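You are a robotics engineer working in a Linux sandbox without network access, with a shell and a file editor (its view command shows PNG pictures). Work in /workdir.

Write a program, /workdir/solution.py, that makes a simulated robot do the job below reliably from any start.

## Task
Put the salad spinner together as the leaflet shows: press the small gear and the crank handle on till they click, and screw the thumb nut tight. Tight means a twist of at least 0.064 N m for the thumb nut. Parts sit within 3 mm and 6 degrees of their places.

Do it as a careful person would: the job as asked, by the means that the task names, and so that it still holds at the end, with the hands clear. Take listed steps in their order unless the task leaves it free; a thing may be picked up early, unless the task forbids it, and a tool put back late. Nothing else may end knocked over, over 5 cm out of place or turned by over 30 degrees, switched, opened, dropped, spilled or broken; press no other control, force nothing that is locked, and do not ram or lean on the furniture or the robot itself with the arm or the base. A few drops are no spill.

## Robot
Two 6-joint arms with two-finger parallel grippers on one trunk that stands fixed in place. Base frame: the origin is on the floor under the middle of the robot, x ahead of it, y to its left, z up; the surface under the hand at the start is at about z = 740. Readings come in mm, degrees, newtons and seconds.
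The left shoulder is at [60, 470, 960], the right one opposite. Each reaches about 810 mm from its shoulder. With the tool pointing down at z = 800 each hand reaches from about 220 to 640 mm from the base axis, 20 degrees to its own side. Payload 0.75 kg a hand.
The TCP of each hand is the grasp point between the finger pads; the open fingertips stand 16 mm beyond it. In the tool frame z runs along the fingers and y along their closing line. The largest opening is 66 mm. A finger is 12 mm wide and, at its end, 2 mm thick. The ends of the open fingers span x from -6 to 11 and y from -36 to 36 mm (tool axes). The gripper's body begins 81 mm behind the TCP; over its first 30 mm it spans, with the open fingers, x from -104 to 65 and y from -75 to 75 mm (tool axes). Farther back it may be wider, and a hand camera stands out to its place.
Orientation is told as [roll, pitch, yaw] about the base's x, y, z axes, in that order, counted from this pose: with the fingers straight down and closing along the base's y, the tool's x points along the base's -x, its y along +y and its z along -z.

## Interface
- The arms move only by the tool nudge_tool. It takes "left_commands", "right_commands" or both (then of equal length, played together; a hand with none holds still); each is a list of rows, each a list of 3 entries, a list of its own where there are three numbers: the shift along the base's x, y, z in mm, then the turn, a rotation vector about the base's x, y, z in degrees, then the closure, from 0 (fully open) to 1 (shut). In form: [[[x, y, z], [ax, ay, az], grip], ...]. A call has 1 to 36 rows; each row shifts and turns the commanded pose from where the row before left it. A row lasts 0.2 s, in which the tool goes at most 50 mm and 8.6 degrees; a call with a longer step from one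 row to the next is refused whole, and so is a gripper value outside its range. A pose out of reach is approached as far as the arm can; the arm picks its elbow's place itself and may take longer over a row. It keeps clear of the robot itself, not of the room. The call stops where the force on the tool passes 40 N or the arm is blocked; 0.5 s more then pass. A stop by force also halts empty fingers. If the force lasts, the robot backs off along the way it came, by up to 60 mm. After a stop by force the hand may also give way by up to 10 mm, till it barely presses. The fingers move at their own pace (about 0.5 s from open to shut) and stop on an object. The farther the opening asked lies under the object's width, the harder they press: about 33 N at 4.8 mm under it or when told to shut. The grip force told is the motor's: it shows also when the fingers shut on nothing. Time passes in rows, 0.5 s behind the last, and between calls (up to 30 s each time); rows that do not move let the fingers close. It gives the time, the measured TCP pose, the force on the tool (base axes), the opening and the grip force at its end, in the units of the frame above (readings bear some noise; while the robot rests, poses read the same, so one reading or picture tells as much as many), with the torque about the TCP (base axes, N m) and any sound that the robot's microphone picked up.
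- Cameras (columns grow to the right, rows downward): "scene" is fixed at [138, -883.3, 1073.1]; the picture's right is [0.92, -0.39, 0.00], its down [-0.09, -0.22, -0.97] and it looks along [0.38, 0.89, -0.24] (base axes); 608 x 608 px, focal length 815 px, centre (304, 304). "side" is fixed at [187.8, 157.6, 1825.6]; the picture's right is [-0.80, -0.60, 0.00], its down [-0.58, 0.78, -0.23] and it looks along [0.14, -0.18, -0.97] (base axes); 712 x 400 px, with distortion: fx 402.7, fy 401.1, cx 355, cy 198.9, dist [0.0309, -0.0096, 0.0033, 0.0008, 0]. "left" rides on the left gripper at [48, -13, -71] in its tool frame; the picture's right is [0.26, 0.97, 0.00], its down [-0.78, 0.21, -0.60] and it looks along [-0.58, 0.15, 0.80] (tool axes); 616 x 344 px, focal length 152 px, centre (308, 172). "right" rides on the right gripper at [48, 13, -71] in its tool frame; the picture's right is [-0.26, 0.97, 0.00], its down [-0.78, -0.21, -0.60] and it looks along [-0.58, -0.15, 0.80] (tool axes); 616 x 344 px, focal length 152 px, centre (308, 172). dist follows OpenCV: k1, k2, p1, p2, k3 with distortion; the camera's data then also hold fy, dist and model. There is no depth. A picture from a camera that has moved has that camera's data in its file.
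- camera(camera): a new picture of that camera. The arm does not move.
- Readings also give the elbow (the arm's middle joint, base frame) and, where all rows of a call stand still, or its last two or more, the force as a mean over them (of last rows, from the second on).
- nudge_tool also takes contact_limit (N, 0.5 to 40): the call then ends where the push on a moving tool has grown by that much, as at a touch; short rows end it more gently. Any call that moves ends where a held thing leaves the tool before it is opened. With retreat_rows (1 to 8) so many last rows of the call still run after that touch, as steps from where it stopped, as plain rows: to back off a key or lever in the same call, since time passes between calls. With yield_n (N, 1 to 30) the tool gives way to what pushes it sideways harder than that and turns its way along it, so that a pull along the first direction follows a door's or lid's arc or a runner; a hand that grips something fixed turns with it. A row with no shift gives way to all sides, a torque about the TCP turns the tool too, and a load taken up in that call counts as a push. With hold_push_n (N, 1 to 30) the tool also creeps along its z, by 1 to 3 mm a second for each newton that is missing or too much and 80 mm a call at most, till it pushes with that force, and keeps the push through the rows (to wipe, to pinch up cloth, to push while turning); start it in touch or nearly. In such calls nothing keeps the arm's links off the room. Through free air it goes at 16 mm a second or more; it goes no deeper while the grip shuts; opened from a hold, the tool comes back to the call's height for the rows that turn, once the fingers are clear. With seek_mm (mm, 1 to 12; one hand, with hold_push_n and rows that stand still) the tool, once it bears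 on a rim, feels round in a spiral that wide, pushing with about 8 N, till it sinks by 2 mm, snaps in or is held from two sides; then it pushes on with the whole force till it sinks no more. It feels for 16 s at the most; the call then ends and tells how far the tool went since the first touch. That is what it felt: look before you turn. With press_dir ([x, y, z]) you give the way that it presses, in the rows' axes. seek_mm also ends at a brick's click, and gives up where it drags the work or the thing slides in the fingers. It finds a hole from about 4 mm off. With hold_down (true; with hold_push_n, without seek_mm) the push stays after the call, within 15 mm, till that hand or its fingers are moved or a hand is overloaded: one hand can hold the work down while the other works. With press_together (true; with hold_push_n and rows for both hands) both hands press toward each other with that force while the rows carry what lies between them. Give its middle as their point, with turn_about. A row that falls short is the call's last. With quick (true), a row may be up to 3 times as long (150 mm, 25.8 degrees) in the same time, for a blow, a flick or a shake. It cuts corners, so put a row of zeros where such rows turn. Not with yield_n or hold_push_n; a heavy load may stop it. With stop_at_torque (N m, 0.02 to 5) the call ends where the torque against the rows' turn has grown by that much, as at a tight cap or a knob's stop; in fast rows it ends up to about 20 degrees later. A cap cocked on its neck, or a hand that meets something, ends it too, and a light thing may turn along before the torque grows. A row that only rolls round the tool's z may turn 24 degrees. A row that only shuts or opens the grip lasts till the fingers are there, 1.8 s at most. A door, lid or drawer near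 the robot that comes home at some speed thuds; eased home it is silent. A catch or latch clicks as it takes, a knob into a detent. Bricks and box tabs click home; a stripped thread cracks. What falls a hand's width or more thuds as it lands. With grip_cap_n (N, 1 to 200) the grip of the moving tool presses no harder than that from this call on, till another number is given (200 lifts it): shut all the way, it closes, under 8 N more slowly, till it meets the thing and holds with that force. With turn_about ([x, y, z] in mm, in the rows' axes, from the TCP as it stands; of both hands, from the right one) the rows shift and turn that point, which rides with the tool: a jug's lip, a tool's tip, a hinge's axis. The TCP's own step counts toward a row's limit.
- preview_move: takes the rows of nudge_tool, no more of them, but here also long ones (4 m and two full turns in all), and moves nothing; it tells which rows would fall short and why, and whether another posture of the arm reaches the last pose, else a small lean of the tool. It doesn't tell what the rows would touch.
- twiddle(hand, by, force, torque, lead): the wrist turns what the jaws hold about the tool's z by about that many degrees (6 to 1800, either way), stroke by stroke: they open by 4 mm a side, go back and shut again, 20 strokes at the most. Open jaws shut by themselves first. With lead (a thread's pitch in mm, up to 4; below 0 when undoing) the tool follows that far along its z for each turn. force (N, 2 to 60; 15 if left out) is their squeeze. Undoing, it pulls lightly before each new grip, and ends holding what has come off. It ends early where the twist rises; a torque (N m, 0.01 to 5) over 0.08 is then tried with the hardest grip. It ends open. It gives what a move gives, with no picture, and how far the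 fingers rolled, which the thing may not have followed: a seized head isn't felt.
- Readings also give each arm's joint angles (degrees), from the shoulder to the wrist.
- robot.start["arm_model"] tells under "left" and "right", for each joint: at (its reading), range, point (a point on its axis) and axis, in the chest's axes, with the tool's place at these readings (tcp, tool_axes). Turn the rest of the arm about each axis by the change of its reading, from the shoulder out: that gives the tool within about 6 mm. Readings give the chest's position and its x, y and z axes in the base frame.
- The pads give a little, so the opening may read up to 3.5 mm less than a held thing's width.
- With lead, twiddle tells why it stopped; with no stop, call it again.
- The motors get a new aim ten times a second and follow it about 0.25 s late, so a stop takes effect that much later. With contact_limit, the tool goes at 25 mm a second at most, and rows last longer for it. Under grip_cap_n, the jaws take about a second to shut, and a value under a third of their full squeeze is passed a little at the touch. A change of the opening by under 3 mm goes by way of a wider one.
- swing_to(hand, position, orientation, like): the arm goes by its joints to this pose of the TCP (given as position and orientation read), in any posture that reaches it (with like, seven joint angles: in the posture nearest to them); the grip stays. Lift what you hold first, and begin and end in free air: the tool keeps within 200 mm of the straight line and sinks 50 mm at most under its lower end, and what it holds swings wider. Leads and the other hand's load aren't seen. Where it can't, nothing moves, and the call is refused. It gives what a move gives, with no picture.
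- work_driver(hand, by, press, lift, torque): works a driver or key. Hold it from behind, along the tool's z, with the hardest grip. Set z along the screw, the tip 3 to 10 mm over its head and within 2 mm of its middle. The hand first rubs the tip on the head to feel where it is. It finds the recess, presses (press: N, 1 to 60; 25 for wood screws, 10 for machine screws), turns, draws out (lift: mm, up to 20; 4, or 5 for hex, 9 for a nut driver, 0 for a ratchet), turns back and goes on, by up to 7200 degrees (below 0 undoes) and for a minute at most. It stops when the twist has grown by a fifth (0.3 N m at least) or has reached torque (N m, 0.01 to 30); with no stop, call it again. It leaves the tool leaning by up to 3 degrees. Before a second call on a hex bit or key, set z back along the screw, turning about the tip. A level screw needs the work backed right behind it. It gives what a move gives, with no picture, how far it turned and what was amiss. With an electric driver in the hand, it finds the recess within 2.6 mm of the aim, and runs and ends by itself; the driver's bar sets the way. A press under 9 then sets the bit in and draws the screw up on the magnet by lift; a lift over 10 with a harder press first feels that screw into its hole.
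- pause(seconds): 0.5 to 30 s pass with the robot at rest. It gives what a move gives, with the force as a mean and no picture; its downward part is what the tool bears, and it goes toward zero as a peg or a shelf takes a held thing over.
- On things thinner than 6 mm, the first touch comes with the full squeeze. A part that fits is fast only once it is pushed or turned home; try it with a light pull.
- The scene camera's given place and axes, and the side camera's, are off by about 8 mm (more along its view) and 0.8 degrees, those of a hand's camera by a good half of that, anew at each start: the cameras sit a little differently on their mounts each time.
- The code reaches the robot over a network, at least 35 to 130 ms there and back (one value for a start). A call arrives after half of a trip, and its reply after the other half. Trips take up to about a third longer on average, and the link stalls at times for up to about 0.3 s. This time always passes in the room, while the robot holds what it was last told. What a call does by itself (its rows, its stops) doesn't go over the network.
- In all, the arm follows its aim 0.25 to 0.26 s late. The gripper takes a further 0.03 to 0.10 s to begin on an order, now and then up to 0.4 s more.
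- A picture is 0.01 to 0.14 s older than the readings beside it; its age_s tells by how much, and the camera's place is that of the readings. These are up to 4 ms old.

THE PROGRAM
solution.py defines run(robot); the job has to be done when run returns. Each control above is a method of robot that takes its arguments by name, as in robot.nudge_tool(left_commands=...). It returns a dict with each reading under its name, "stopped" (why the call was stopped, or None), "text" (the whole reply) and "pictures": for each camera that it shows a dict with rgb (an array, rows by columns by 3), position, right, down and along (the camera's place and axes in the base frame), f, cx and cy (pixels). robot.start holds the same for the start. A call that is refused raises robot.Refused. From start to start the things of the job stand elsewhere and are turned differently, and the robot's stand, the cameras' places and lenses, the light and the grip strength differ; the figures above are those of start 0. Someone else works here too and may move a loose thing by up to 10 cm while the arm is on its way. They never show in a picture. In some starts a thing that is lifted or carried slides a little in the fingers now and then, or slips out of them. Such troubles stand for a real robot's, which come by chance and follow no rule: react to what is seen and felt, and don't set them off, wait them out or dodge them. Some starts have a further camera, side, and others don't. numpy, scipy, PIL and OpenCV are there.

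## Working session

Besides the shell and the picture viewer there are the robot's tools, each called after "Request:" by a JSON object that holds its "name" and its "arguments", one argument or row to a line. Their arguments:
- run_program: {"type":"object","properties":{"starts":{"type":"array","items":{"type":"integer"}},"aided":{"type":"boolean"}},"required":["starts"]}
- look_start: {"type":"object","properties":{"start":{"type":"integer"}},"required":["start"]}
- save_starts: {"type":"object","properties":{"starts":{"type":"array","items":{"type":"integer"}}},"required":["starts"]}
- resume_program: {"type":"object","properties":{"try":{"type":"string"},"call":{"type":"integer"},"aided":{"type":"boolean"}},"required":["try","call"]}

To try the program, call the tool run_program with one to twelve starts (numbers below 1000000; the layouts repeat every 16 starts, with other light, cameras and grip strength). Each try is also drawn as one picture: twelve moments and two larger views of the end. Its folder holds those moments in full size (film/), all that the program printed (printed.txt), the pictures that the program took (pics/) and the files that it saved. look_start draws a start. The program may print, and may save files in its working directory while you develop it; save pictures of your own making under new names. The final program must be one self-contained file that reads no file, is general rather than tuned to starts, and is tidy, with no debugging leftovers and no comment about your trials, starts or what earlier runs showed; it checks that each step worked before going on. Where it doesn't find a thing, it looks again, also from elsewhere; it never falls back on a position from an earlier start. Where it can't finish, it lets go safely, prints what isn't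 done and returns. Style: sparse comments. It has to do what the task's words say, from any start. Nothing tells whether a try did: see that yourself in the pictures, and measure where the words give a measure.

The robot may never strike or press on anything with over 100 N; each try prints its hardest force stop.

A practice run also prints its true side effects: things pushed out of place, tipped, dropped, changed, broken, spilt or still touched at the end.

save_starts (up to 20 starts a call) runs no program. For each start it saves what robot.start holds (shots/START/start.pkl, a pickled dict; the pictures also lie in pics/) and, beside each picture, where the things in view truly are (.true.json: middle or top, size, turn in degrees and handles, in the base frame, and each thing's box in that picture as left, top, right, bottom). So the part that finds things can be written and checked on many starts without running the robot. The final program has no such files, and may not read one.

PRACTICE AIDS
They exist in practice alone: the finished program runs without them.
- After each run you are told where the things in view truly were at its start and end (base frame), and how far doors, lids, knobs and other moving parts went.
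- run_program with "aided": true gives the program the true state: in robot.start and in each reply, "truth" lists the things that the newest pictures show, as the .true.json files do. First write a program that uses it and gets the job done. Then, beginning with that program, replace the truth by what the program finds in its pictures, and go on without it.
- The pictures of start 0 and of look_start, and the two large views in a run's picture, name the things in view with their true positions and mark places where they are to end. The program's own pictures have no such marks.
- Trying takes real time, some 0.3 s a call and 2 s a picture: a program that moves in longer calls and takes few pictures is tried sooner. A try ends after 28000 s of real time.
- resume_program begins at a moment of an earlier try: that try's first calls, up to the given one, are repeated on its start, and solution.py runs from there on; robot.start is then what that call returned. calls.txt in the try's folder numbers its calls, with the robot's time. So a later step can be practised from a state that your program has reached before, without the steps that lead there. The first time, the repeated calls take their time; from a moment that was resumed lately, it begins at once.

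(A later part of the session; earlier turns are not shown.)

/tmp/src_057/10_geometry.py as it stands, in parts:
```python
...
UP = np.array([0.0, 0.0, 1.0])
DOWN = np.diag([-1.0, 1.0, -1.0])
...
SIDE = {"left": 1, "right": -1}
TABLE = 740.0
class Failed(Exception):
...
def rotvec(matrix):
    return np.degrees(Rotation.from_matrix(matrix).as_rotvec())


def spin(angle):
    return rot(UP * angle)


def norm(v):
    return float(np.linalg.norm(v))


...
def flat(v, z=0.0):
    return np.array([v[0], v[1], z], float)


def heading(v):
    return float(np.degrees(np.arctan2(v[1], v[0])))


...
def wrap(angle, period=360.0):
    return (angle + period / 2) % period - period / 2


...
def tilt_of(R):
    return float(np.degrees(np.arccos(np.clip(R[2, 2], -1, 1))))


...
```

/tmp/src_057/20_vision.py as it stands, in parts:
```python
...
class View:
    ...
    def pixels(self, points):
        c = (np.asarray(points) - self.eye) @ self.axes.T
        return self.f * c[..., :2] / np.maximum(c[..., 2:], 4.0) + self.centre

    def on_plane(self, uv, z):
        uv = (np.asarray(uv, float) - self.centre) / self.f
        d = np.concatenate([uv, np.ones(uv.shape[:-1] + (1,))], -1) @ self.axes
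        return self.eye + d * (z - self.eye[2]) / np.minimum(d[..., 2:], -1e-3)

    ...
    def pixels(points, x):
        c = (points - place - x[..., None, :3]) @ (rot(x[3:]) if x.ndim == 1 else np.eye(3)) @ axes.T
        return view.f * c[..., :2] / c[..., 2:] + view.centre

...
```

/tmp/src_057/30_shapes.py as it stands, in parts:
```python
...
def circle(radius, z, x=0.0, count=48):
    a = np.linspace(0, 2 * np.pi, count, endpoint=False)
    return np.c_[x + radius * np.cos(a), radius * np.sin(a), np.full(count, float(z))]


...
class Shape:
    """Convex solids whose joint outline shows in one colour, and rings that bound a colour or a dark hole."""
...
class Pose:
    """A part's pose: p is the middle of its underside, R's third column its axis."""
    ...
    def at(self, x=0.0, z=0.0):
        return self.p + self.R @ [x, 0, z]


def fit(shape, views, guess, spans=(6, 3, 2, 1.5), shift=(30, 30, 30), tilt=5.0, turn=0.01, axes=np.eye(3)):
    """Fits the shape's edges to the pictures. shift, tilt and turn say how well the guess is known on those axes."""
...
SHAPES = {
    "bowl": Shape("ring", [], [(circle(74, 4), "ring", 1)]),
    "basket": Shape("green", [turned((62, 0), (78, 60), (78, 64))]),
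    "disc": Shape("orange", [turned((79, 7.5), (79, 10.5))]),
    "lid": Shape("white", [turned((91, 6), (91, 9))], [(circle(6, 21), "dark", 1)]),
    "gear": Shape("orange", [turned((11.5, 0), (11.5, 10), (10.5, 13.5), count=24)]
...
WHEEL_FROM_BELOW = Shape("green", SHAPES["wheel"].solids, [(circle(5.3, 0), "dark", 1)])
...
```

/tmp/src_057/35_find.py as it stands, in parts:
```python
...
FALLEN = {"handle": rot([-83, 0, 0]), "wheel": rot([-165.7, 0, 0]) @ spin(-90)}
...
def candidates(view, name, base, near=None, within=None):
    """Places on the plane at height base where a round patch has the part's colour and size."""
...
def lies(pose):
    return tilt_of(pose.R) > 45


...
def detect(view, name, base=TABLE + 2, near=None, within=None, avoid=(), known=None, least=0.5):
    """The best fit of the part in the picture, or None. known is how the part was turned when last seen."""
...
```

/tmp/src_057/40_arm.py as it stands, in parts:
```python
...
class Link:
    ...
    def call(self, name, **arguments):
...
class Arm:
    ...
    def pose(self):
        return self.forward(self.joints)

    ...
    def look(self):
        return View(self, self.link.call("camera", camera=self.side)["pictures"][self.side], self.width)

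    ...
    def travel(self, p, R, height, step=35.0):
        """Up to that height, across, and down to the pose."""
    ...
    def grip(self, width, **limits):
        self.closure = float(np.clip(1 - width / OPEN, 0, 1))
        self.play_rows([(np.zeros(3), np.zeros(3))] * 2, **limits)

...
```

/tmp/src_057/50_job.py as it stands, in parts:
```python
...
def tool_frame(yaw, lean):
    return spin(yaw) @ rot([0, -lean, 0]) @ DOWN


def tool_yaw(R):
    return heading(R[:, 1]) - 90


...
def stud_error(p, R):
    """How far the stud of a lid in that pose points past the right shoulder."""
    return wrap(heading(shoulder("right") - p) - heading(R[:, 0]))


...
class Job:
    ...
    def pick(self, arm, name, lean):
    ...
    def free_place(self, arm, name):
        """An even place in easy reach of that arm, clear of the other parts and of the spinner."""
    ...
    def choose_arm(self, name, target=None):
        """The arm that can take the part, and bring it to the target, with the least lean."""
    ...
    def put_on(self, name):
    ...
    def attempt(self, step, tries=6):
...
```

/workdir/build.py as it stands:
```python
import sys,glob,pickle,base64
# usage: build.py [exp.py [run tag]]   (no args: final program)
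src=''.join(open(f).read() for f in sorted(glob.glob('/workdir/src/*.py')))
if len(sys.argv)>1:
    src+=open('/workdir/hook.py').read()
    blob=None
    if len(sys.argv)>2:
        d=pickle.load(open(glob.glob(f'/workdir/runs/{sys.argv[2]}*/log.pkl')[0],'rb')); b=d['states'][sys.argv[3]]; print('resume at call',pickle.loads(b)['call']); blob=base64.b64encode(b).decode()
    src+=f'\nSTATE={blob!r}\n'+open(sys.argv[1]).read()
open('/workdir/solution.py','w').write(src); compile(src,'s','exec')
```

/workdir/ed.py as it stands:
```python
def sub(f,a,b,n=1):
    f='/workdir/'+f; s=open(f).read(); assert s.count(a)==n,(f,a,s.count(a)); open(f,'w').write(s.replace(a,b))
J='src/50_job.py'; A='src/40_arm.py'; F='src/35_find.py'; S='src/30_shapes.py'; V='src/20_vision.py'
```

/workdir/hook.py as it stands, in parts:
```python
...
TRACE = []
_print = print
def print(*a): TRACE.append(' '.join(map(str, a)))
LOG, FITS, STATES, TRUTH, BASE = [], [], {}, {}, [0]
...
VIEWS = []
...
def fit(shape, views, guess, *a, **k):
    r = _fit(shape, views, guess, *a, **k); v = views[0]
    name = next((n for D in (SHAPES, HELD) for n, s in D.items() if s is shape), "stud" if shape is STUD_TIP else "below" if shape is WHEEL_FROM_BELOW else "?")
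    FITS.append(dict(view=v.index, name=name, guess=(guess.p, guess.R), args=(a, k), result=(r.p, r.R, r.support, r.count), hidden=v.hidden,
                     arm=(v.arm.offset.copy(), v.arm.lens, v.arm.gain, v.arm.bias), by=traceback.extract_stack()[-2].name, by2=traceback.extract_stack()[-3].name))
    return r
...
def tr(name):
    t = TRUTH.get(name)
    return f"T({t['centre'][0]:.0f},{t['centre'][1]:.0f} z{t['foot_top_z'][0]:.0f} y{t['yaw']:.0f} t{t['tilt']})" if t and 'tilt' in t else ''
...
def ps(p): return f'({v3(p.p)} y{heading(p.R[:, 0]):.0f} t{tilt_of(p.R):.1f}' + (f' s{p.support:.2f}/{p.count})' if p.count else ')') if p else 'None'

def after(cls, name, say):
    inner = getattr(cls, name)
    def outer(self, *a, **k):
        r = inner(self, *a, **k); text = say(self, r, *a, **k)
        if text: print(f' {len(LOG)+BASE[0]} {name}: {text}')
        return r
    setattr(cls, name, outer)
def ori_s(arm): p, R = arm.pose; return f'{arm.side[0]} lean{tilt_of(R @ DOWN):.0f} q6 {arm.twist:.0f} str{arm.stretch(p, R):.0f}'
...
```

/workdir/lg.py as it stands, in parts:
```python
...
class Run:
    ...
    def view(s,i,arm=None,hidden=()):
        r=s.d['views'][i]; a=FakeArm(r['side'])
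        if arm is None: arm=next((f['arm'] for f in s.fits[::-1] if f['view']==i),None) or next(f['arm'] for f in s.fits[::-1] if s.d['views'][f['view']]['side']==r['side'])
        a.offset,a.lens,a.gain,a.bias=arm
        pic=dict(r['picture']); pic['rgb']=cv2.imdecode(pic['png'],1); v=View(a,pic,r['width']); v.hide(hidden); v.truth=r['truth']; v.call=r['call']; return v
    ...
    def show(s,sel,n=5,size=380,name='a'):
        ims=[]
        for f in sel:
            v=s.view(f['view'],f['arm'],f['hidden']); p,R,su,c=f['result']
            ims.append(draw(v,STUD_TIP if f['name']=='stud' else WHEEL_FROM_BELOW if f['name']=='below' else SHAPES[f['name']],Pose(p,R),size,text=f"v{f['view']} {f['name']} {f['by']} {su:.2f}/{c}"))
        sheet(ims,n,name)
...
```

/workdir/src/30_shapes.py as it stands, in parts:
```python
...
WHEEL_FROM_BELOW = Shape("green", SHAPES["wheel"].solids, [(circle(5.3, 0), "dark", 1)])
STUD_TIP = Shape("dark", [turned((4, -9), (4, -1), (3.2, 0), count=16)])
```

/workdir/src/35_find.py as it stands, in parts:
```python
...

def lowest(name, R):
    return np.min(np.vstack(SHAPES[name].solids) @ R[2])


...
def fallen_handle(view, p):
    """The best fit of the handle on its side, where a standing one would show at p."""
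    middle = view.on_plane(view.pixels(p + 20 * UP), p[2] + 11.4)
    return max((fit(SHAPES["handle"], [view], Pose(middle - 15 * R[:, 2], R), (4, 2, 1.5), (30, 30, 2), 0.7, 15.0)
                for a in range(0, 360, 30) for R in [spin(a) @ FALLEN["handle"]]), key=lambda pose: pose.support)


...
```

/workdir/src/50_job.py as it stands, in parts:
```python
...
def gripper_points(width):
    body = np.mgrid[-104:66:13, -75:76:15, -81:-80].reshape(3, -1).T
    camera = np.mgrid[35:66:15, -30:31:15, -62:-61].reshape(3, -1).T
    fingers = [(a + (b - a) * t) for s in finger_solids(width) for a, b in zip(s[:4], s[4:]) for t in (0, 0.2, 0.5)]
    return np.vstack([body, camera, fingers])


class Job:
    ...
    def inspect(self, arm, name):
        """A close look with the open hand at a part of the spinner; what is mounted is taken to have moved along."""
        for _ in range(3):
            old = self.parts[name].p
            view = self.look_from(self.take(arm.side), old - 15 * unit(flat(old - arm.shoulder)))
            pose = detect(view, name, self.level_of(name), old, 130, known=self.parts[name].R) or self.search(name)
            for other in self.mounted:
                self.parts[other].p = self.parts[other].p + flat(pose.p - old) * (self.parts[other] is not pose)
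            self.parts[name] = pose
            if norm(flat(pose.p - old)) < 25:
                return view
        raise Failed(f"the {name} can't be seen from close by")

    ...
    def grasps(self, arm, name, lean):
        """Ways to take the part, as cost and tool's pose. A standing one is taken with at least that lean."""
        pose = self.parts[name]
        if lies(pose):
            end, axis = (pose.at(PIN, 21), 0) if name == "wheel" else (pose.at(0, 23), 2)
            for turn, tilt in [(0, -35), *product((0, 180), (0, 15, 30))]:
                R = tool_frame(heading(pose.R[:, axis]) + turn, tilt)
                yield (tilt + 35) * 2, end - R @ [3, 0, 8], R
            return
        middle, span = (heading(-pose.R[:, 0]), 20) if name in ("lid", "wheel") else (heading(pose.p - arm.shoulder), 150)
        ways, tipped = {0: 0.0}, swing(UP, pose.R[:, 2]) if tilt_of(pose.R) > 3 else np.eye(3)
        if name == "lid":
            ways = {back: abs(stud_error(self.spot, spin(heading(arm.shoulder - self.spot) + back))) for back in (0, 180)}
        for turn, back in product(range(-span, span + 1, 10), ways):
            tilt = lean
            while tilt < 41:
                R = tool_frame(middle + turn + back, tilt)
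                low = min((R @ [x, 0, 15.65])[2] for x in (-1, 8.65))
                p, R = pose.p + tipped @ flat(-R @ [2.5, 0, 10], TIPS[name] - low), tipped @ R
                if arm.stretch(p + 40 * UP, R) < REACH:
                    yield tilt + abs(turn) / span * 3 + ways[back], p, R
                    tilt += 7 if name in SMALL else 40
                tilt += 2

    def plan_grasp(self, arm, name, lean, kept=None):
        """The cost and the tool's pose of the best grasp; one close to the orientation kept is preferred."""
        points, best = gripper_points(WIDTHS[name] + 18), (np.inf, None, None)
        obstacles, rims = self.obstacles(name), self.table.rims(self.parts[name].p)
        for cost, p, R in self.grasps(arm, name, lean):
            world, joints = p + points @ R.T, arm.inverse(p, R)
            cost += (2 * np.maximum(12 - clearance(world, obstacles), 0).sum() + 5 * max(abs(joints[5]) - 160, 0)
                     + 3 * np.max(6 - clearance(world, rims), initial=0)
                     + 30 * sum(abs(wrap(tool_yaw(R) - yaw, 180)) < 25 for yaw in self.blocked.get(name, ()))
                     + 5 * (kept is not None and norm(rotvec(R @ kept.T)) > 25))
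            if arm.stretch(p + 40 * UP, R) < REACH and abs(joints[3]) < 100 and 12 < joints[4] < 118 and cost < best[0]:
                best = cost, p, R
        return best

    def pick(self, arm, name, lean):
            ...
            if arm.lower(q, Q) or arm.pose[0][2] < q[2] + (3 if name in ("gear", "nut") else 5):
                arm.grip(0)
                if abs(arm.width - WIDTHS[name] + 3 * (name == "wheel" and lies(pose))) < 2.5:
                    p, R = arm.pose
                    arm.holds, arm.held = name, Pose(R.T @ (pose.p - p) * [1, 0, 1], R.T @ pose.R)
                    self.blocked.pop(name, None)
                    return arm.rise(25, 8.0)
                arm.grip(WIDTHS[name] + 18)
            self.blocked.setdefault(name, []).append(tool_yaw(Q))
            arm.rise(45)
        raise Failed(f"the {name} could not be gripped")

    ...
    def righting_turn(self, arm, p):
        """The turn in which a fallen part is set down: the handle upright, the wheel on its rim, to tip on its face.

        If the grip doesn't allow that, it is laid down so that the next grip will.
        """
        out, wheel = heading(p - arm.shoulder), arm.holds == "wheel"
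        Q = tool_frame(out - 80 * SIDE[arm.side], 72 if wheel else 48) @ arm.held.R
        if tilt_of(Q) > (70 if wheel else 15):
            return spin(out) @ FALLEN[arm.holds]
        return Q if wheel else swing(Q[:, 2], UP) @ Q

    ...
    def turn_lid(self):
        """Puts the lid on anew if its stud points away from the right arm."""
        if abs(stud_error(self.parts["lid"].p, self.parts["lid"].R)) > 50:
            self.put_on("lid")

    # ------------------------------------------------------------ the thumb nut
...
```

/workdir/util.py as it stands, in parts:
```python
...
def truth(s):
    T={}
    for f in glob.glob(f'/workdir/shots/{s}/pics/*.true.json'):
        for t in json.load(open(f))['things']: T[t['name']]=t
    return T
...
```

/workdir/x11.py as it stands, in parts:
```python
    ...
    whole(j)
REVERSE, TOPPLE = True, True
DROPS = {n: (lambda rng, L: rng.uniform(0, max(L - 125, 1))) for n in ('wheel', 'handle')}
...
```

View /workdir/v/a.png

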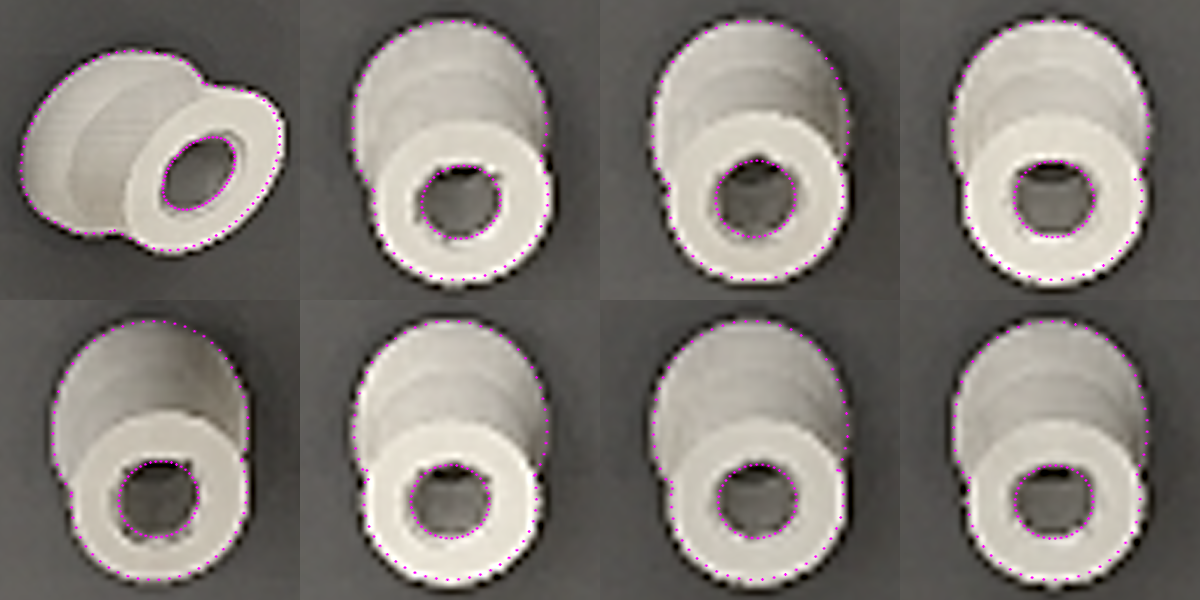

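```bash
cd /workdir && cat > t73.py <<'E'
from ed import *
sub(S,'''STUD_TIP =''','''HANDLE_FROM_BELOW = Shape("white", SHAPES["handle"].solids, [(circle(4.3, 0), "dark", 1)])
STUD_TIP =''')
sub(F,'''    """The best fit of the handle on its side, where a standing one would show at p."""
    middle = view.on_plane(view.pixels(p + 20 * UP), p[2] + 11.4)
    return max((fit(SHAPES["handle"], [view], Pose(middle - 15 * R[:, 2], R), (4, 2, 1.5), (30, 30, 2), 0.7, 15.0)
                for a in range(0, 360, 30) for R in [spin(a) @ FALLEN["handle"]]), key=lambda pose: pose.support)
''','''    """The best fit of the handle on its side or on its head, where a standing one would show at p."""
    middle = view.on_plane(view.pixels(p + 20 * UP), p[2] + 11.4)
    guesses = [(SHAPES["handle"], Pose(middle - 15 * R[:, 2], R)) for a in range(0, 360, 30) for R in [spin(a) @ FALLEN["handle"]]]
    guesses.append((HANDLE_FROM_BELOW, Pose(middle + 18 * UP, DOWN)))
    return max((fit(shape, [view], guess, (4, 2, 1.5), (30, 30, 2), 0.7, 15.0) for shape, guess in guesses),
               key=lambda pose: pose.support)
''')
sub(F,'''def lowest(name, R):''','''def on_its_head(name, pose):
    return name == "handle" and tilt_of(pose.R) > 135


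def lowest(name, R):''')
sub(J,'''            for turn, tilt in [(0, -35), *product((0, 180), (0, 15, 30))]:
''','''            ways = [(0, -35), *product((0, 180), (0, 15, 30))]
            if on_its_head(name, pose):
                end, ways = pose.at(0, 19), product(range(0, 360, 45), (-35,))
            for turn, tilt in ways:
''')
sub(J,'''        If the grip doesn't allow that, it is laid down so that the next grip will.
        """
        out, wheel = heading(p - arm.shoulder), arm.holds == "wheel"
        Q = tool_frame(out - 80 * SIDE[arm.side], 72 if wheel else 48) @ arm.held.R
''','''        If the grip doesn't allow that, it is laid down so that the next grip will.
        """
        out, wheel = heading(p - arm.shoulder), arm.holds == "wheel"
        Q = tool_frame(out - 80 * SIDE[arm.side], 72 if wheel else 48) @ arm.held.R
        if on_its_head(arm.holds, self.parts[arm.holds]):
            return Q
''')
sub(J,'''    body = np.mgrid[-104:66:13, -75:76:15, -81:-80].reshape(3, -1).T''','''    body = np.mgrid[-104:66:13, -75:76:15, -141:-80:30].reshape(3, -1).T''')
sub(J,'''                     + 30 * sum(abs(wrap(tool_yaw(R) - yaw, 180)) < 25 for yaw in self.blocked.get(name, ()))
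''','''                     + sum(30 * (abs(R[:, 1] @ B[:, 1]) > 0.9) + 80 * (norm(rotvec(R @ B.T)) < 6) for B in self.blocked.get(name, ()))
''')
sub(J,'''append(tool_yaw(Q))''','''append(Q)''')
E
python3 t73.py && cat dev.py | head -20 && cat > t74.py <<'E'
from lg import *
import sys
n=bad=0; ups=[]
for d in sorted(glob.glob('runs/04[45]_*')+glob.glob('runs/057_*')):
    r=Run(d[5:])
    vs=sorted({f['view'] for f in r.fits if f['name']=='handle' and f['by']!='measure_held' and f['by2']=='detect' and abs(f['guess'][0][2]-744)<12})
    for i in vs[:14]:
        v=r.view(i); t=v.truth.get('handle')
        if not t or t['foot_top_z'][0]>750 or 'tilt' not in t: continue
        c=np.array(t['centre'],float)
        cand=[x for x in candidates(v,'handle',TABLE+2,c,60) if norm(flat(x[0]-c))<30]
        if not cand: continue
        p,s=cand[0]; m=v.on_plane(v.pixels(p+20*UP),p[2]+11.4)
        b=fit(HANDLE_FROM_BELOW,[v],Pose(m+18*UP,DOWN),(4,2,1.5),(30,30,2),0.7,15)
        if t['tilt']<135:
            ups.append(b.support)
            if b.support>0.68:
                q=detect(v,'handle',TABLE+2,c,60); print(d,i,t['tilt'],f'{b.support:.2f} dist {norm(v.eye-p):.0f}',q and (round(tilt_of(q.R)),round(q.support,2)))
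print(len(ups),np.percentile(ups,[50,90,99,100]))
E
time python3 t74.py
```

```text
import glob,pickle,json,sys,time
exec(''.join(open(f).read() for f in sorted(glob.glob('/workdir/src/[123]*.py'))))
from util import load,truth,crop
np.set_printoptions(precision=2,suppress=True,linewidth=200)
class FakeArm:
    def __init__(s,side): s.side=side; s.lens=mount(side); s.gain=np.ones(3); s.bias=np.zeros(3); s.offset=np.zeros(6)
    def forward(s,q): return forward(s.side,q+s.offset)
def start_view(s,h):
    st=load(s); a=FakeArm(h); v=View(a,st['pictures'][h],st[h+'_gripper_width'])
    a.lens=calibrate_lens(h,[v]); v.place(); v.maps={}; a.gain=white_balance(v); v.maps={}
    return v
def views_of(run,start):
    L=pickle.load(open(f'/workdir/runs/{run}/log.pkl','rb')); st=load(start); last=st
    arms={h:FakeArm(h) for h in SIDE}; V={}
    for h in SIDE: V[h]=View(arms[h],st['pictures'][h],st[h+'_gripper_width'])
    for i,(n,k,r) in enumerate(L):
        if 'left_position' in r: last=r
        if n=='camera' and k['camera'] in SIDE:
            h=k['camera']; V[i]=View(arms[h],r['pictures'][h],last[h+'_gripper_width']); V[i].reading=last
    for h in SIDE:
159 [0.35 0.52 0.64 0.65]
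real	0m25.137s
user	0m22.655s
sys	0m0.870s
```

```bash
cd /workdir && python3 - <<'E'
from ed import *
sub(J,'''        if abs(stud_error(self.parts["lid"].p, self.parts["lid"].R)) > 50:
            self.put_on("lid")
''','''        for _ in range(3):
            if abs(stud_error(self.parts["lid"].p, self.parts["lid"].R)) > 50:
                self.put_on("lid")
''')
sub('x11.py','REVERSE, TOPPLE = True, True','REVERSE, TOPPLE = False, True')
sub('hook.py','"below" if shape is WHEEL_FROM_BELOW','"head" if shape is HANDLE_FROM_BELOW else "below" if shape is WHEEL_FROM_BELOW')
sub('lg.py',"WHEEL_FROM_BELOW if f['name']=='below'","HANDLE_FROM_BELOW if f['name']=='head' else WHEEL_FROM_BELOW if f['name']=='below'")
E
cat x9.py; grep -n "^== 9" runs/057_start96/trace.txt runs/057_start113/trace.txt; grep -n pause runs/057_start96/calls.txt runs/057_start113/calls.txt; python3 build.py x9.py 057_start96 9
```

```text
def run(robot):
    for t in robot.start.get('truth', []): TRUTH[t['name'].split()[-1]] = t
    j=Job(robot)
    if STATE: restore(j,STATE)
    try: go(j)
    except Exception: print(traceback.format_exc()); _print('CRASH')
    dump()
def go(j): whole(j)
runs/057_start96/trace.txt:120:== 9 at call 472 clock 628.0 pics 79 cpu 60 wall 1306
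runs/057_start113/trace.txt:161:== 9 at call 534 clock 671.1 pics 90 cpu 77 wall 1486
runs/057_start96/calls.txt:329:329 406.1 s pause
runs/057_start96/calls.txt:488:488 648.9 s pause
runs/057_start113/calls.txt:307:307 342.0 s pause
runs/057_start113/calls.txt:553:553 700.4 s pause
resume at call 472
```

Request:
{"name": "resume_program", "arguments": {
  "try": "057_start96",
  "call": 488,
  "aided": true
}}

```text
start 96: the program ran to its end; ended at 958 s after 226 calls; force stops 0; side effects: none; picture: runs/058_start96/film.png
truly, at the start (base frame, mm): spinner bowl middle [516.0, -26.0, 783.0], turned 6.0 degrees; spinner basket middle [367.0, 336.0, 776.0], turned -89.0 degrees; drive disc middle [521.0, 232.0, 766.0], turned -89.0 degrees; spinner lid middle [497.0, -257.0, 771.0], turned -91.0 degrees; crank wheel middle [304.0, -365.0, 762.0], turned 93.0 degrees; small gear middle [381.0, 18.0, 747.0], turned -8.0 degrees; thumb nut middle [266.0, 21.0, 747.0], turned -18.0 degrees; crank handle middle [389.0, -103.0, 755.0], turned -173.0 degrees; grey parts tray middle [443.0, 286.0, 746.0], turned -89.0 degrees; black parts tray middle [434.0, -301.0, 746.0], turned -91.0 degrees
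truly, at the end (base frame, mm): spinner bowl middle [385.0, -7.0, 783.0], turned 13.0 degrees; spinner basket middle [386.0, -7.0, 781.0], turned -114.0 degrees; drive disc middle [385.0, -8.0, 829.0], turned -121.0 degrees; spinner lid middle [385.0, -8.0, 847.0], turned -105.0 degrees; crank wheel middle [364.0, -196.0, 763.0], turned -12.0 degrees; small gear middle [385.0, -8.0, 848.0], turned 73.0 degrees; thumb nut middle [355.0, -17.0, 836.0], turned 53.0 degrees; crank handle middle [531.0, -363.0, 759.0], turned 149.0 degrees; black parts tray middle [434.0, -300.0, 746.0], turned -91.0 degrees; grey parts tray middle [443.0, 286.0, 746.0], turned -89.0 degrees; green napkin middle [447.0, -636.0, 758.0]
['Trouble: the wheel is nowhere to be seen.', 'Trouble: the wheel is nowhere to be seen.', 'Trouble: the wheel is nowhere to be seen.', 'Trouble: the wheel is nowhere to be seen.', 'Trouble: the wheel is nowhere to be seen.', 'Trouble: the wheel is nowhere to be seen.', 'NOT DONE press the crank handle on']
```

```bash
cd /workdir && cat > x19.py <<'E'
def run(robot):
    for t in robot.start.get('truth', []): TRUTH[t['name'].split()[-1]] = t
    j=Job(robot)
    try: go(j)
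    except Exception: print(traceback.format_exc()); _print('CRASH')
    dump()
after(Job, 'put_aside', lambda j, r, arm: f'{ori_s(arm)} {ps(j.parts["handle"])} {tr("handle")}')
def go(j):
    rng = np.random.default_rng(int(abs(j.link.reading['right_position'][0] * 10 + j.link.reading['left_ft_force'][0] * 1000)))
    j.attempt(j.survey)
    def get():
        arm = j.choose_arm('handle')[0]
        j.pick(arm, 'handle', 0)
        if lies(j.parts['handle']): raise Failed('fallen')
        j.hand = arm
    res = []
    for i in range(5):
        ok = j.attempt(get); res.append(int(ok))
        print(f'ROUND {i} {ok} {tr("handle")}')
        if not ok or i == 4: break
        arm = j.hand; p = j.free_place(arm, 'handle') + flat(rng.uniform(-25, 25, 2)); R = arm.pose[1]
        R = tool_frame(heading(p - arm.shoulder) - 80 * SIDE[arm.side], rng.uniform(35, 75))
        arm.travel(flat(p, rng.uniform(850, 900)), R, 900.0, 25.0)
        arm.grip(50); j.link.call('pause', seconds=1.5); arm.holds = None
        arm.look(); print(f'DROP -> {tr("handle")}'); res.append(tr('handle').split()[-1])
    _print(res); j.attempt(j.clear_hands)
def dump():
    open('trace.txt', 'w').write('\n'.join(TRACE) + '\n')
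    pickle.dump(dict(log=LOG, fits=FITS, views=VIEWS, states=STATES), open('log.pkl', 'wb'))
E
python3 build.py x19.py
```

```text
(no output)
```

Request:
{"name": "run_program", "arguments": {
  "starts": [96,97,99,113,115,64,71,75],
  "aided": true
}}

```text
start 96: the program ran to its end; ended at 367 s after 233 calls; force stops 0; side effects: none; picture: runs/059_start96/film.png
truly, at the start (base frame, mm): spinner bowl middle [516.0, -26.0, 783.0], turned 6.0 degrees; spinner basket middle [367.0, 336.0, 776.0], turned -89.0 degrees; drive disc middle [521.0, 232.0, 766.0], turned -89.0 degrees; spinner lid middle [497.0, -257.0, 771.0], turned -91.0 degrees; crank wheel middle [304.0, -365.0, 762.0], turned 93.0 degrees; small gear middle [381.0, 18.0, 747.0], turned -8.0 degrees; thumb nut middle [266.0, 21.0, 747.0], turned -18.0 degrees; crank handle middle [389.0, -103.0, 755.0], turned -173.0 degrees; grey parts tray middle [443.0, 286.0, 746.0], turned -89.0 degrees; black parts tray middle [434.0, -301.0, 746.0], turned -91.0 degrees
truly, at the end (base frame, mm): spinner bowl middle [516.0, -26.0, 783.0], turned 6.0 degrees; spinner basket middle [367.0, 336.0, 776.0], turned -89.0 degrees; drive disc middle [521.0, 232.0, 766.0], turned -89.0 degrees; spinner lid middle [416.0, -266.0, 771.0], turned -95.0 degrees; crank wheel middle [298.0, -363.0, 762.0], turned 92.0 degrees; small gear middle [381.0, 18.0, 747.0], turned -8.0 degrees; thumb nut middle [266.0, 21.0, 747.0], turned -18.0 degrees; crank handle middle [545.0, -391.0, 759.0], turned 142.0 degrees; black parts tray middle [427.0, -300.0, 746.0], turned -92.0 degrees; grey parts tray middle [443.0, 286.0, 746.0], turned -89.0 degrees; green napkin middle [447.0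, -636.0, 758.0]
[1, 't110)', 1, 't83)', 1, 't83)', 1, 't83)', 1]

start 97: the program ran to its end; ended at 667 s after 364 calls; force stops 0; side effects: none; picture: runs/059_start97/film.png
truly, at the start (base frame, mm): spinner bowl middle [465.0, 35.0, 783.0], turned -90.0 degrees; spinner basket middle [353.0, 382.0, 776.0], turned -89.0 degrees; drive disc middle [508.0, 280.0, 766.0], turned -89.0 degrees; spinner lid middle [502.0, -210.0, 771.0], turned -90.0 degrees; crank wheel middle [320.0, -308.0, 762.0], turned 27.0 degrees; small gear middle [314.0, -216.0, 751.0], turned -148.0 degrees; thumb nut middle [330.0, -71.0, 747.0], turned -135.0 degrees; crank handle middle [391.0, -416.0, 755.0], turned -20.0 degrees; grey parts tray middle [429.0, 334.0, 746.0], turned -89.0 degrees; black parts tray middle [440.0, -255.0, 746.0], turned -90.0 degrees; spinner leaflet middle [804.0, 90.0, 873.0], turned -91.0 degrees
truly, at the end (base frame, mm): spinner bowl middle [465.0, 35.0, 783.0], turned -90.0 degrees; spinner basket middle [353.0, 382.0, 776.0], turned -89.0 degrees; drive disc middle [508.0, 280.0, 766.0], turned -89.0 degrees; spinner lid middle [502.0, -210.0, 771.0], turned -90.0 degrees; crank wheel middle [321.0, -308.0, 762.0], turned 27.0 degrees; small gear middle [314.0, -216.0, 751.0], turned -148.0 degrees; thumb nut middle [330.0, -71.0, 747.0], turned -135.0 degrees; crank handle middle [476.0, -561.0, 752.0], turned -10.0 degrees; grey parts tray middle [429.0, 334.0, 746.0], turned -89.0 degrees; black parts tray middle [440.0, -255.0, 746.0], turned -90.0 degrees; green napkin middle [448.0, -587.0, 755.0]
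[1, 't83)', 1, 't84)', 1, 't83)', 0]

start 99: the program ran to its end; ended at 350 s after 214 calls; force stops 0; side effects: none; picture: runs/059_start99/film.png
truly, at the start (base frame, mm): spinner bowl middle [445.0, 73.0, 783.0], turned -105.0 degrees; spinner basket middle [426.0, 444.0, 776.0], turned -98.0 degrees; drive disc middle [562.0, 318.0, 766.0], turned -98.0 degrees; spinner lid middle [552.0, -160.0, 771.0], turned -90.0 degrees; crank wheel middle [377.0, -290.0, 762.0], turned 84.0 degrees; small gear middle [423.0, -117.0, 751.0], turned 126.0 degrees; thumb nut middle [516.0, -333.0, 751.0], turned -117.0 degrees; crank handle middle [560.0, -287.0, 759.0], turned 79.0 degrees; black parts tray middle [490.0, -205.0, 746.0], turned -90.0 degrees; grey parts tray middle [493.0, 384.0, 746.0], turned -98.0 degrees; green napkin middle [497.0, -536.0, 758.0]
truly, at the end (base frame, mm): spinner bowl middle [445.0, 73.0, 783.0], turned -105.0 degrees; spinner basket middle [426.0, 444.0, 776.0], turned -98.0 degrees; drive disc middle [562.0, 318.0, 766.0], turned -98.0 degrees; spinner lid middle [552.0, -160.0, 771.0], turned -90.0 degrees; crank wheel middle [377.0, -289.0, 762.0], turned 84.0 degrees; small gear middle [423.0, -117.0, 751.0], turned 126.0 degrees; thumb nut middle [516.0, -333.0, 751.0], turned -117.0 degrees; crank handle middle [458.0, -405.0, 755.0], turned -65.0 degrees; grey parts tray middle [493.0, 384.0, 746.0], turned -98.0 degrees; black parts tray middle [490.0, -205.0, 746.0], turned -90.0 degrees; green napkin middle [494.0, -532.0, 752.0]
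[1, 't83)', 1, 't96)', 1, 't83)', 1, 't83)', 1]

start 113: the program ran to its end; ended at 457 s after 310 calls; force stops 0; side effects: none; picture: runs/059_start113/film.png
truly, at the start (base frame, mm): spinner bowl middle [465.0, 35.0, 783.0], turned -90.0 degrees; spinner basket middle [353.0, 382.0, 776.0], turned -89.0 degrees; drive disc middle [508.0, 280.0, 766.0], turned -89.0 degrees; spinner lid middle [502.0, -210.0, 771.0], turned -90.0 degrees; crank wheel middle [320.0, -308.0, 762.0], turned 27.0 degrees; small gear middle [314.0, -216.0, 751.0], turned -148.0 degrees; thumb nut middle [330.0, -71.0, 747.0], turned -135.0 degrees; crank handle middle [391.0, -416.0, 755.0], turned -20.0 degrees; grey parts tray middle [429.0, 334.0, 746.0], turned -89.0 degrees; black parts tray middle [440.0, -255.0, 746.0], turned -90.0 degrees
truly, at the end (base frame, mm): spinner bowl middle [465.0, 35.0, 783.0], turned -90.0 degrees; spinner basket middle [353.0, 382.0, 776.0], turned -89.0 degrees; drive disc middle [508.0, 280.0, 766.0], turned -89.0 degrees; spinner lid middle [502.0, -210.0, 771.0], turned -90.0 degrees; crank wheel middle [320.0, -308.0, 762.0], turned 27.0 degrees; small gear middle [314.0, -216.0, 751.0], turned -148.0 degrees; thumb nut middle [330.0, -71.0, 747.0], turned -135.0 degrees; crank handle middle [491.0, -460.0, 755.0], turned 78.0 degrees; grey parts tray middle [429.0, 334.0, 746.0], turned -89.0 degrees; black parts tray middle [440.0, -255.0, 746.0], turned -90.0 degrees; green napkin middle [447.0, -587.0, 757.0]
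[1, 't83)', 1, 't85)', 1, 't180)', 1, 't87)', 1]

start 115: the program ran to its end; ended at 373 s after 246 calls; force stops 0; side effects: green napkin was pushed out of place; picture: runs/059_start115/film.png
truly, at the start (base frame, mm): spinner bowl middle [445.0, 73.0, 783.0], turned -105.0 degrees; spinner basket middle [426.0, 444.0, 776.0], turned -98.0 degrees; drive disc middle [562.0, 318.0, 766.0], turned -98.0 degrees; spinner lid middle [552.0, -160.0, 771.0], turned -90.0 degrees; crank wheel middle [377.0, -290.0, 762.0], turned 84.0 degrees; small gear middle [423.0, -117.0, 751.0], turned 126.0 degrees; thumb nut middle [516.0, -333.0, 751.0], turned -117.0 degrees; crank handle middle [560.0, -287.0, 759.0], turned 79.0 degrees; black parts tray middle [490.0, -205.0, 746.0], turned -90.0 degrees
truly, at the end (base frame, mm): spinner bowl middle [445.0, 73.0, 783.0], turned -105.0 degrees; spinner basket middle [426.0, 444.0, 776.0], turned -98.0 degrees; drive disc middle [562.0, 318.0, 766.0], turned -98.0 degrees; spinner lid middle [552.0, -157.0, 771.0], turned -90.0 degrees; crank wheel middle [373.0, -287.0, 762.0], turned 88.0 degrees; small gear middle [423.0, -114.0, 751.0], turned 126.0 degrees; thumb nut middle [516.0, -330.0, 751.0], turned -117.0 degrees; crank handle middle [448.0, -406.0, 755.0], turned 125.0 degrees; green napkin middle [427.0, -334.0, 759.0]; grey parts tray middle [493.0, 384.0, 746.0], turned -98.0 degrees; black parts tray middle [490.0, -202.0, 746.0], turned -90.0 degrees
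[1, 't177)', 1, 't83)', 1, 't83)', 1, 't83)', 1]

start 64: the program ran to its end; ended at 399 s after 260 calls; force stops 0; side effects: none; picture: runs/059_start64/film.png
truly, at the start (base frame, mm): spinner bowl middle [516.0, -26.0, 783.0], turned 6.0 degrees; spinner basket middle [367.0, 336.0, 776.0], turned -89.0 degrees; drive disc middle [521.0, 232.0, 766.0], turned -89.0 degrees; spinner lid middle [497.0, -257.0, 771.0], turned -91.0 degrees; crank wheel middle [304.0, -365.0, 762.0], turned 93.0 degrees; small gear middle [381.0, 18.0, 747.0], turned -8.0 degrees; thumb nut middle [266.0, 21.0, 747.0], turned -18.0 degrees; crank handle middle [389.0, -103.0, 755.0], turned -173.0 degrees; black parts tray middle [434.0, -301.0, 746.0], turned -91.0 degrees; grey parts tray middle [443.0, 286.0, 746.0], turned -89.0 degrees
truly, at the end (base frame, mm): spinner bowl middle [516.0, -26.0, 783.0], turned 6.0 degrees; spinner basket middle [367.0, 336.0, 776.0], turned -89.0 degrees; drive disc middle [521.0, 232.0, 766.0], turned -89.0 degrees; spinner lid middle [498.0, -257.0, 771.0], turned -91.0 degrees; crank wheel middle [304.0, -365.0, 762.0], turned 93.0 degrees; small gear middle [381.0, 18.0, 747.0], turned -8.0 degrees; thumb nut middle [266.0, 21.0, 747.0], turned -18.0 degrees; crank handle middle [326.0, -246.0, 759.0], turned 76.0 degrees; black parts tray middle [435.0, -300.0, 746.0], turned -91.0 degrees; grey parts tray middle [443.0, 286.0, 746.0], turned -89.0 degrees; green napkin middle [447.0, -636.0, 758.0]
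[1, 't83)', 1, 't180)', 1, 't83)', 1, 't83)', 1]

start 71: the program ran to its end; ended at 522 s after 328 calls; force stops 0; side effects: none; picture: runs/059_start71/film.png
truly, at the start (base frame, mm): spinner bowl middle [519.0, 132.0, 783.0], turned -84.0 degrees; spinner basket middle [428.0, 493.0, 776.0], turned -93.0 degrees; drive disc middle [574.0, 379.0, 766.0], turned -93.0 degrees; spinner lid middle [553.0, -98.0, 771.0], turned -92.0 degrees; crank wheel middle [390.0, -200.0, 762.0], turned 84.0 degrees; small gear middle [320.0, 231.0, 747.0], turned -152.0 degrees; thumb nut middle [347.0, -80.0, 751.0], turned 165.0 degrees; crank handle middle [604.0, -217.0, 759.0], turned 73.0 degrees; black parts tray middle [490.0, -141.0, 746.0], turned -92.0 degrees; grey parts tray middle [500.0, 439.0, 746.0], turned -93.0 degrees
truly, at the end (base frame, mm): spinner bowl middle [519.0, 132.0, 783.0], turned -84.0 degrees; spinner basket middle [417.0, 465.0, 776.0], turned -93.0 degrees; drive disc middle [574.0, 379.0, 766.0], turned -93.0 degrees; spinner lid middle [553.0, -98.0, 771.0], turned -92.0 degrees; crank wheel middle [390.0, -200.0, 762.0], turned 84.0 degrees; small gear middle [320.0, 231.0, 747.0], turned -152.0 degrees; thumb nut middle [347.0, -80.0, 751.0], turned 165.0 degrees; crank handle middle [482.0, -356.0, 755.0], turned 130.0 degrees; grey parts tray middle [500.0, 439.0, 746.0], turned -93.0 degrees; green napkin middle [497.0, -489.0, 752.0]; black parts tray middle [490.0, -141.0, 746.0], turned -92.0 degrees
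[1, 't153)', 1, 't88)', 1, 't82)', 1, 't116)', 1]

start 75: the program ran to its end; ended at 439 s after 289 calls; force stops 0; side effects: none; picture: runs/059_start75/film.png
truly, at the start (base frame, mm): spinner bowl middle [343.0, -57.0, 783.0], turned -102.0 degrees; spinner basket middle [352.0, 271.0, 776.0], turned -88.0 degrees; drive disc middle [509.0, 172.0, 766.0], turned -88.0 degrees; spinner lid middle [501.0, -305.0, 771.0], turned -93.0 degrees; crank wheel middle [324.0, -265.0, 762.0], turned -66.0 degrees; small gear middle [552.0, 4.0, 747.0], turned 43.0 degrees; thumb nut middle [491.0, -523.0, 747.0], turned 169.0 degrees; crank handle middle [523.0, -93.0, 755.0], turned -150.0 degrees; grey parts tray middle [429.0, 224.0, 746.0], turned -88.0 degrees; black parts tray middle [436.0, -347.0, 746.0], turned -93.0 degrees
truly, at the end (base frame, mm): spinner bowl middle [343.0, -57.0, 783.0], turned -102.0 degrees; spinner basket middle [352.0, 271.0, 776.0], turned -88.0 degrees; drive disc middle [509.0, 172.0, 766.0], turned -88.0 degrees; spinner lid middle [500.0, -302.0, 771.0], turned -91.0 degrees; crank wheel middle [325.0, -265.0, 762.0], turned -66.0 degrees; small gear middle [552.0, 4.0, 747.0], turned 43.0 degrees; thumb nut middle [491.0, -523.0, 747.0], turned 169.0 degrees; crank handle middle [357.0, -400.0, 759.0], turned 166.0 degrees; black parts tray middle [437.0, -347.0, 746.0], turned -93.0 degrees; grey parts tray middle [429.0, 224.0, 746.0], turned -88.0 degrees; green napkin middle [447.0, -686.0, 758.0]
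[1, 't82)', 1, 't83)', 1, 't83)', 1, 't83)', 1]
```

```bash
cd /workdir && grep -vE "push:|dip:" runs/059_start115/trace.txt | cut -c1-200 | head -50; echo; grep -vE "push:|dip:" runs/059_start97/trace.txt | cut -c1-170 | sed -n '/ROUND 2/,$p' | head -30
```

```text
 21 survey: bowl(-0.3,0.5,2.1) basket(0.2,1.4,0.2) disc(-0.7,0.4,0.3) lid(-0.5,-1.0,0.4) wheel(1.4,-1.1,-1.3) gear(3.3,1.2,-1.9) nut(1.5,-2.0,-2.1) handle(1.3,-1.3,-1.6) front 342 
    l[0.3,-0.3,0.4,-0.9,-0.4,-0.0] lens 4.5,-1.3,-4.2 -0.2,-0.0,-0.3 r[0.6,0.2,-0.3,-1.5,0.1,-0.8] lens 1.8,4.9,-2.2 -0.4,0.1,-0.2
 30 pick: handle (559.8,-287.7,744.9 y-0 t0.1 s1.00/52) r lean0 q6 -29 str536 w21.9 held 0.5,-0.0,25.7 T(561,-287 z771 y79 t0)
ROUND 0 True T(561,-287 z771 y79 t0)
 30 free_place: 556.0,-424.0,740.0
DROP -> T(521,-491 z740 y-100 t177)
 43 search: handle (524.9,-493.6,741.9 y0 t0.2 s0.54/28) T(521,-491 z740 y-100 t177)
 55 pick: handle (521.5,-490.4,773.1 y-178 t179.8 s0.89/75) r lean35 q6 -15 str578 w21.8 held 15.1,0.0,-2.7 T(517,-491 z762 y-105 t165)
Trouble: fallen.
 56 free_place: 452.0,-260.0,744.0
 72 search: handle (467.7,-263.8,742.8 y-0 t0.1 s0.81/25) T(466,-263 z744 y-15 t3)
 72 put_aside: r lean1 q6 0 str479 (467.7,-263.8,742.8 y-0 t0.1 s0.81/25) T(466,-263 z744 y-15 t3)
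 80 pick: handle (466.8,-263.1,744.5 y-0 t0.1 s0.74/39) r lean0 q6 1 str461 w21.9 held 1.8,-0.0,26.7 T(468,-264 z768 y-15 t6)
ROUND 1 True T(468,-264 z768 y-15 t6)
 80 free_place: 448.0,-404.0,740.0
DROP -> T(451,-520 z733 y-1 t83)
 93 search: handle (449.6,-535.0,751.5 y-11 t82.9 s0.81/51) T(451,-520 z733 y-1 t83)
 102 pick: handle (448.5,-535.1,751.7 y-11 t83.1 s0.95/53) r lean35 q6 -44 str425 w22.1 held 19.3,0.0,23.8 T(450,-520 z756 y-1 t83)
Trouble: fallen.
 103 free_place: 448.0,-256.0,744.0
 119 search: handle (451.4,-254.2,742.5 y0 t0.0 s0.94/32) T(450,-253 z745 y75 t1)
 119 put_aside: r lean1 q6 0 str477 (451.4,-254.2,742.5 y0 t0.0 s0.94/32) T(450,-253 z745 y75 t1)
 127 pick: handle (450.7,-253.9,744.4 y-0 t0.0 s0.90/47) r lean0 q6 1 str451 w22.0 held 4.1,0.0,26.5 T(451,-254 z769 y75 t0)
ROUND 2 True T(451,-254 z769 y75 t0)
 127 free_place: 448.0,-404.0,740.0
   [131] heard: thud
DROP -> T(375,-430 z733 y-100 t83)
 147 search: handle (360.1,-431.1,751.3 y-92 t83.0 s0.79/26) T(375,-430 z733 y-100 t83)
 156 pick: handle (360.6,-430.7,749.8 y-89 t83.1 s0.91/52) r lean35 q6 4 str448 w21.9 held 21.1,0.0,22.9 T(376,-431 z758 y-101 t83)
Trouble: fallen.
 157 free_place: 448.0,-256.0,744.0
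 173 search: handle (449.0,-253.6,741.9 y-0 t0.0 s0.85/29) T(447,-252 z744 y-43 t0)
 173 put_aside: r lean1 q6 0 str474 (449.0,-253.6,741.9 y-0 t0.0 s0.85/29) T(447,-252 z744 y-43 t0)
 181 pick: handle (448.6,-253.0,743.8 y0 t0.0 s0.75/38) r lean2 q6 1 str451 w21.3 held 4.9,-0.0,25.8 T(440,-223 z776 y-37 t3)
ROUND 3 True T(440,-223 z776 y-37 t3)
 181 free_place: 448.0,-404.0,740.0
   [184] heard: thud
DROP -> T(514,-483 z733 y92 t83)
 198 search: handle (499.6,-486.3,750.9 y-81 t83.0 s0.94/32) T(514,-483 z733 y92 t83)
 207 pick: handle (499.3,-486.0,751.8 y-81 t83.1 s0.95/54) r lean36 q6 -8 str585 w22.0 held 22.0,0.0,23.5 T(513,-484 z758 y91 t83)
Trouble: fallen.
 208 free_place: 452.0,-260.0,744.0
 224 search: handle (452.9,-255.8,742.4 y0 t0.0 s0.88/30) T(452,-255 z744 y144 t0)
 224 put_aside: r lean1 q6 -0 str478 (452.9,-255.8,742.4 y0 t0.0 s0.88/30) T(452,-255 z744 y144 t0)
 232 pick: handle (451.9,-255.6,744.5 y-0 t0.0 s0.85/44) r lean0 q6 1 str451 w22.2 held 4.5,0.0,27.2 T(451,-257 z768 y144 t0)
ROUND 4 True T(451,-257 z768 y144 t0)
 233 free_place: 448.0,-404.0,740.0
 244 put_aside: r lean1 q6 2 str401 (446.9,-404.8,741.5 y-19 t0.4) T(448,-406 z740 y125 t0)

ROUND 2 True T(487,-455 z765 y-144 t1)
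 144 free_place: 488.0,-460.0,740.0
   [148] heard: thud
DROP -> T(476,-561 z734 y-10 t83)
 159 search: handle (476.6,-549.0,751.4 y-176 t83.0 s0.88/30) T(476,-561 z734 y-10 t83)
 165 search: handle (476.5,-548.9,751.4 y-176 t83.0 s0.86/30) T(476,-561 z734 y-10 t83)
 171 search: handle (476.8,-549.3,751.4 y-175 t83.0 s0.86/30) T(476,-561 z734 y-10 t83)
 177 search: handle (476.3,-549.1,751.4 y-175 t83.0 s0.85/29) T(476,-561 z734 y-10 t83)
 183 search: handle (476.4,-549.1,751.4 y-175 t83.0 s0.88/30) T(476,-561 z734 y-10 t83)
Trouble: the handle could not be gripped.
 189 search: handle (476.7,-549.3,751.4 y-175 t83.0 s0.82/28) T(476,-561 z734 y-10 t83)
 195 search: handle (476.2,-549.1,751.3 y-175 t83.0 s0.88/30) T(476,-561 z734 y-10 t83)
 201 search: handle (476.7,-548.6,751.4 y-175 t83.0 s0.85/29) T(476,-561 z734 y-10 t83)
 207 search: handle (476.3,-549.3,751.4 y-175 t83.0 s0.82/28) T(476,-561 z734 y-10 t83)
 213 search: handle (477.1,-549.1,751.5 y-176 t83.0 s0.79/27) T(476,-561 z734 y-10 t83)
 219 search: handle (476.6,-549.0,751.5 y-176 t83.0 s0.82/28) T(476,-561 z734 y-10 t83)
Trouble: the handle could not be gripped.
 225 search: handle (476.9,-548.7,751.4 y-175 t83.0 s0.88/30) T(476,-561 z734 y-10 t83)
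 231 search: handle (476.9,-549.1,751.5 y-175 t83.0 s0.82/28) T(476,-561 z734 y-10 t83)
 237 search: handle (476.4,-549.3,751.5 y-176 t83.0 s0.85/29) T(476,-561 z734 y-10 t83)
 243 search: handle (477.2,-549.4,751.4 y-176 t83.0 s0.85/29) T(476,-561 z734 y-10 t83)
 249 search: handle (476.2,-549.6,751.4 y-176 t83.0 s0.79/27) T(476,-561 z734 y-10 t83)
 255 search: handle (477.4,-549.1,751.3 y-175 t83.0 s0.82/28) T(476,-561 z734 y-10 t83)
Trouble: the handle could not be gripped.
 261 search: handle (476.6,-548.8,751.4 y-176 t83.0 s0.91/31) T(476,-561 z734 y-10 t83)
 267 search: handle (475.7,-548.6,751.4 y-173 t83.0 s0.85/29) T(476,-561 z734 y-10 t83)
 273 search: handle (476.7,-549.9,751.5 y-176 t83.0 s0.85/29) T(476,-561 z734 y-10 t83)
 279 search: handle (476.6,-549.1,751.3 y-175 t83.0 s0.82/28) T(476,-561 z734 y-10 t83)
 285 search: handle (476.7,-549.0,751.4 y-176 t83.0 s0.85/29) T(476,-561 z734 y-10 t83)
 291 search: handle (476.6,-549.3,751.4 y-175 t83.0 s0.85/28) T(476,-561 z734 y-10 t83)
```

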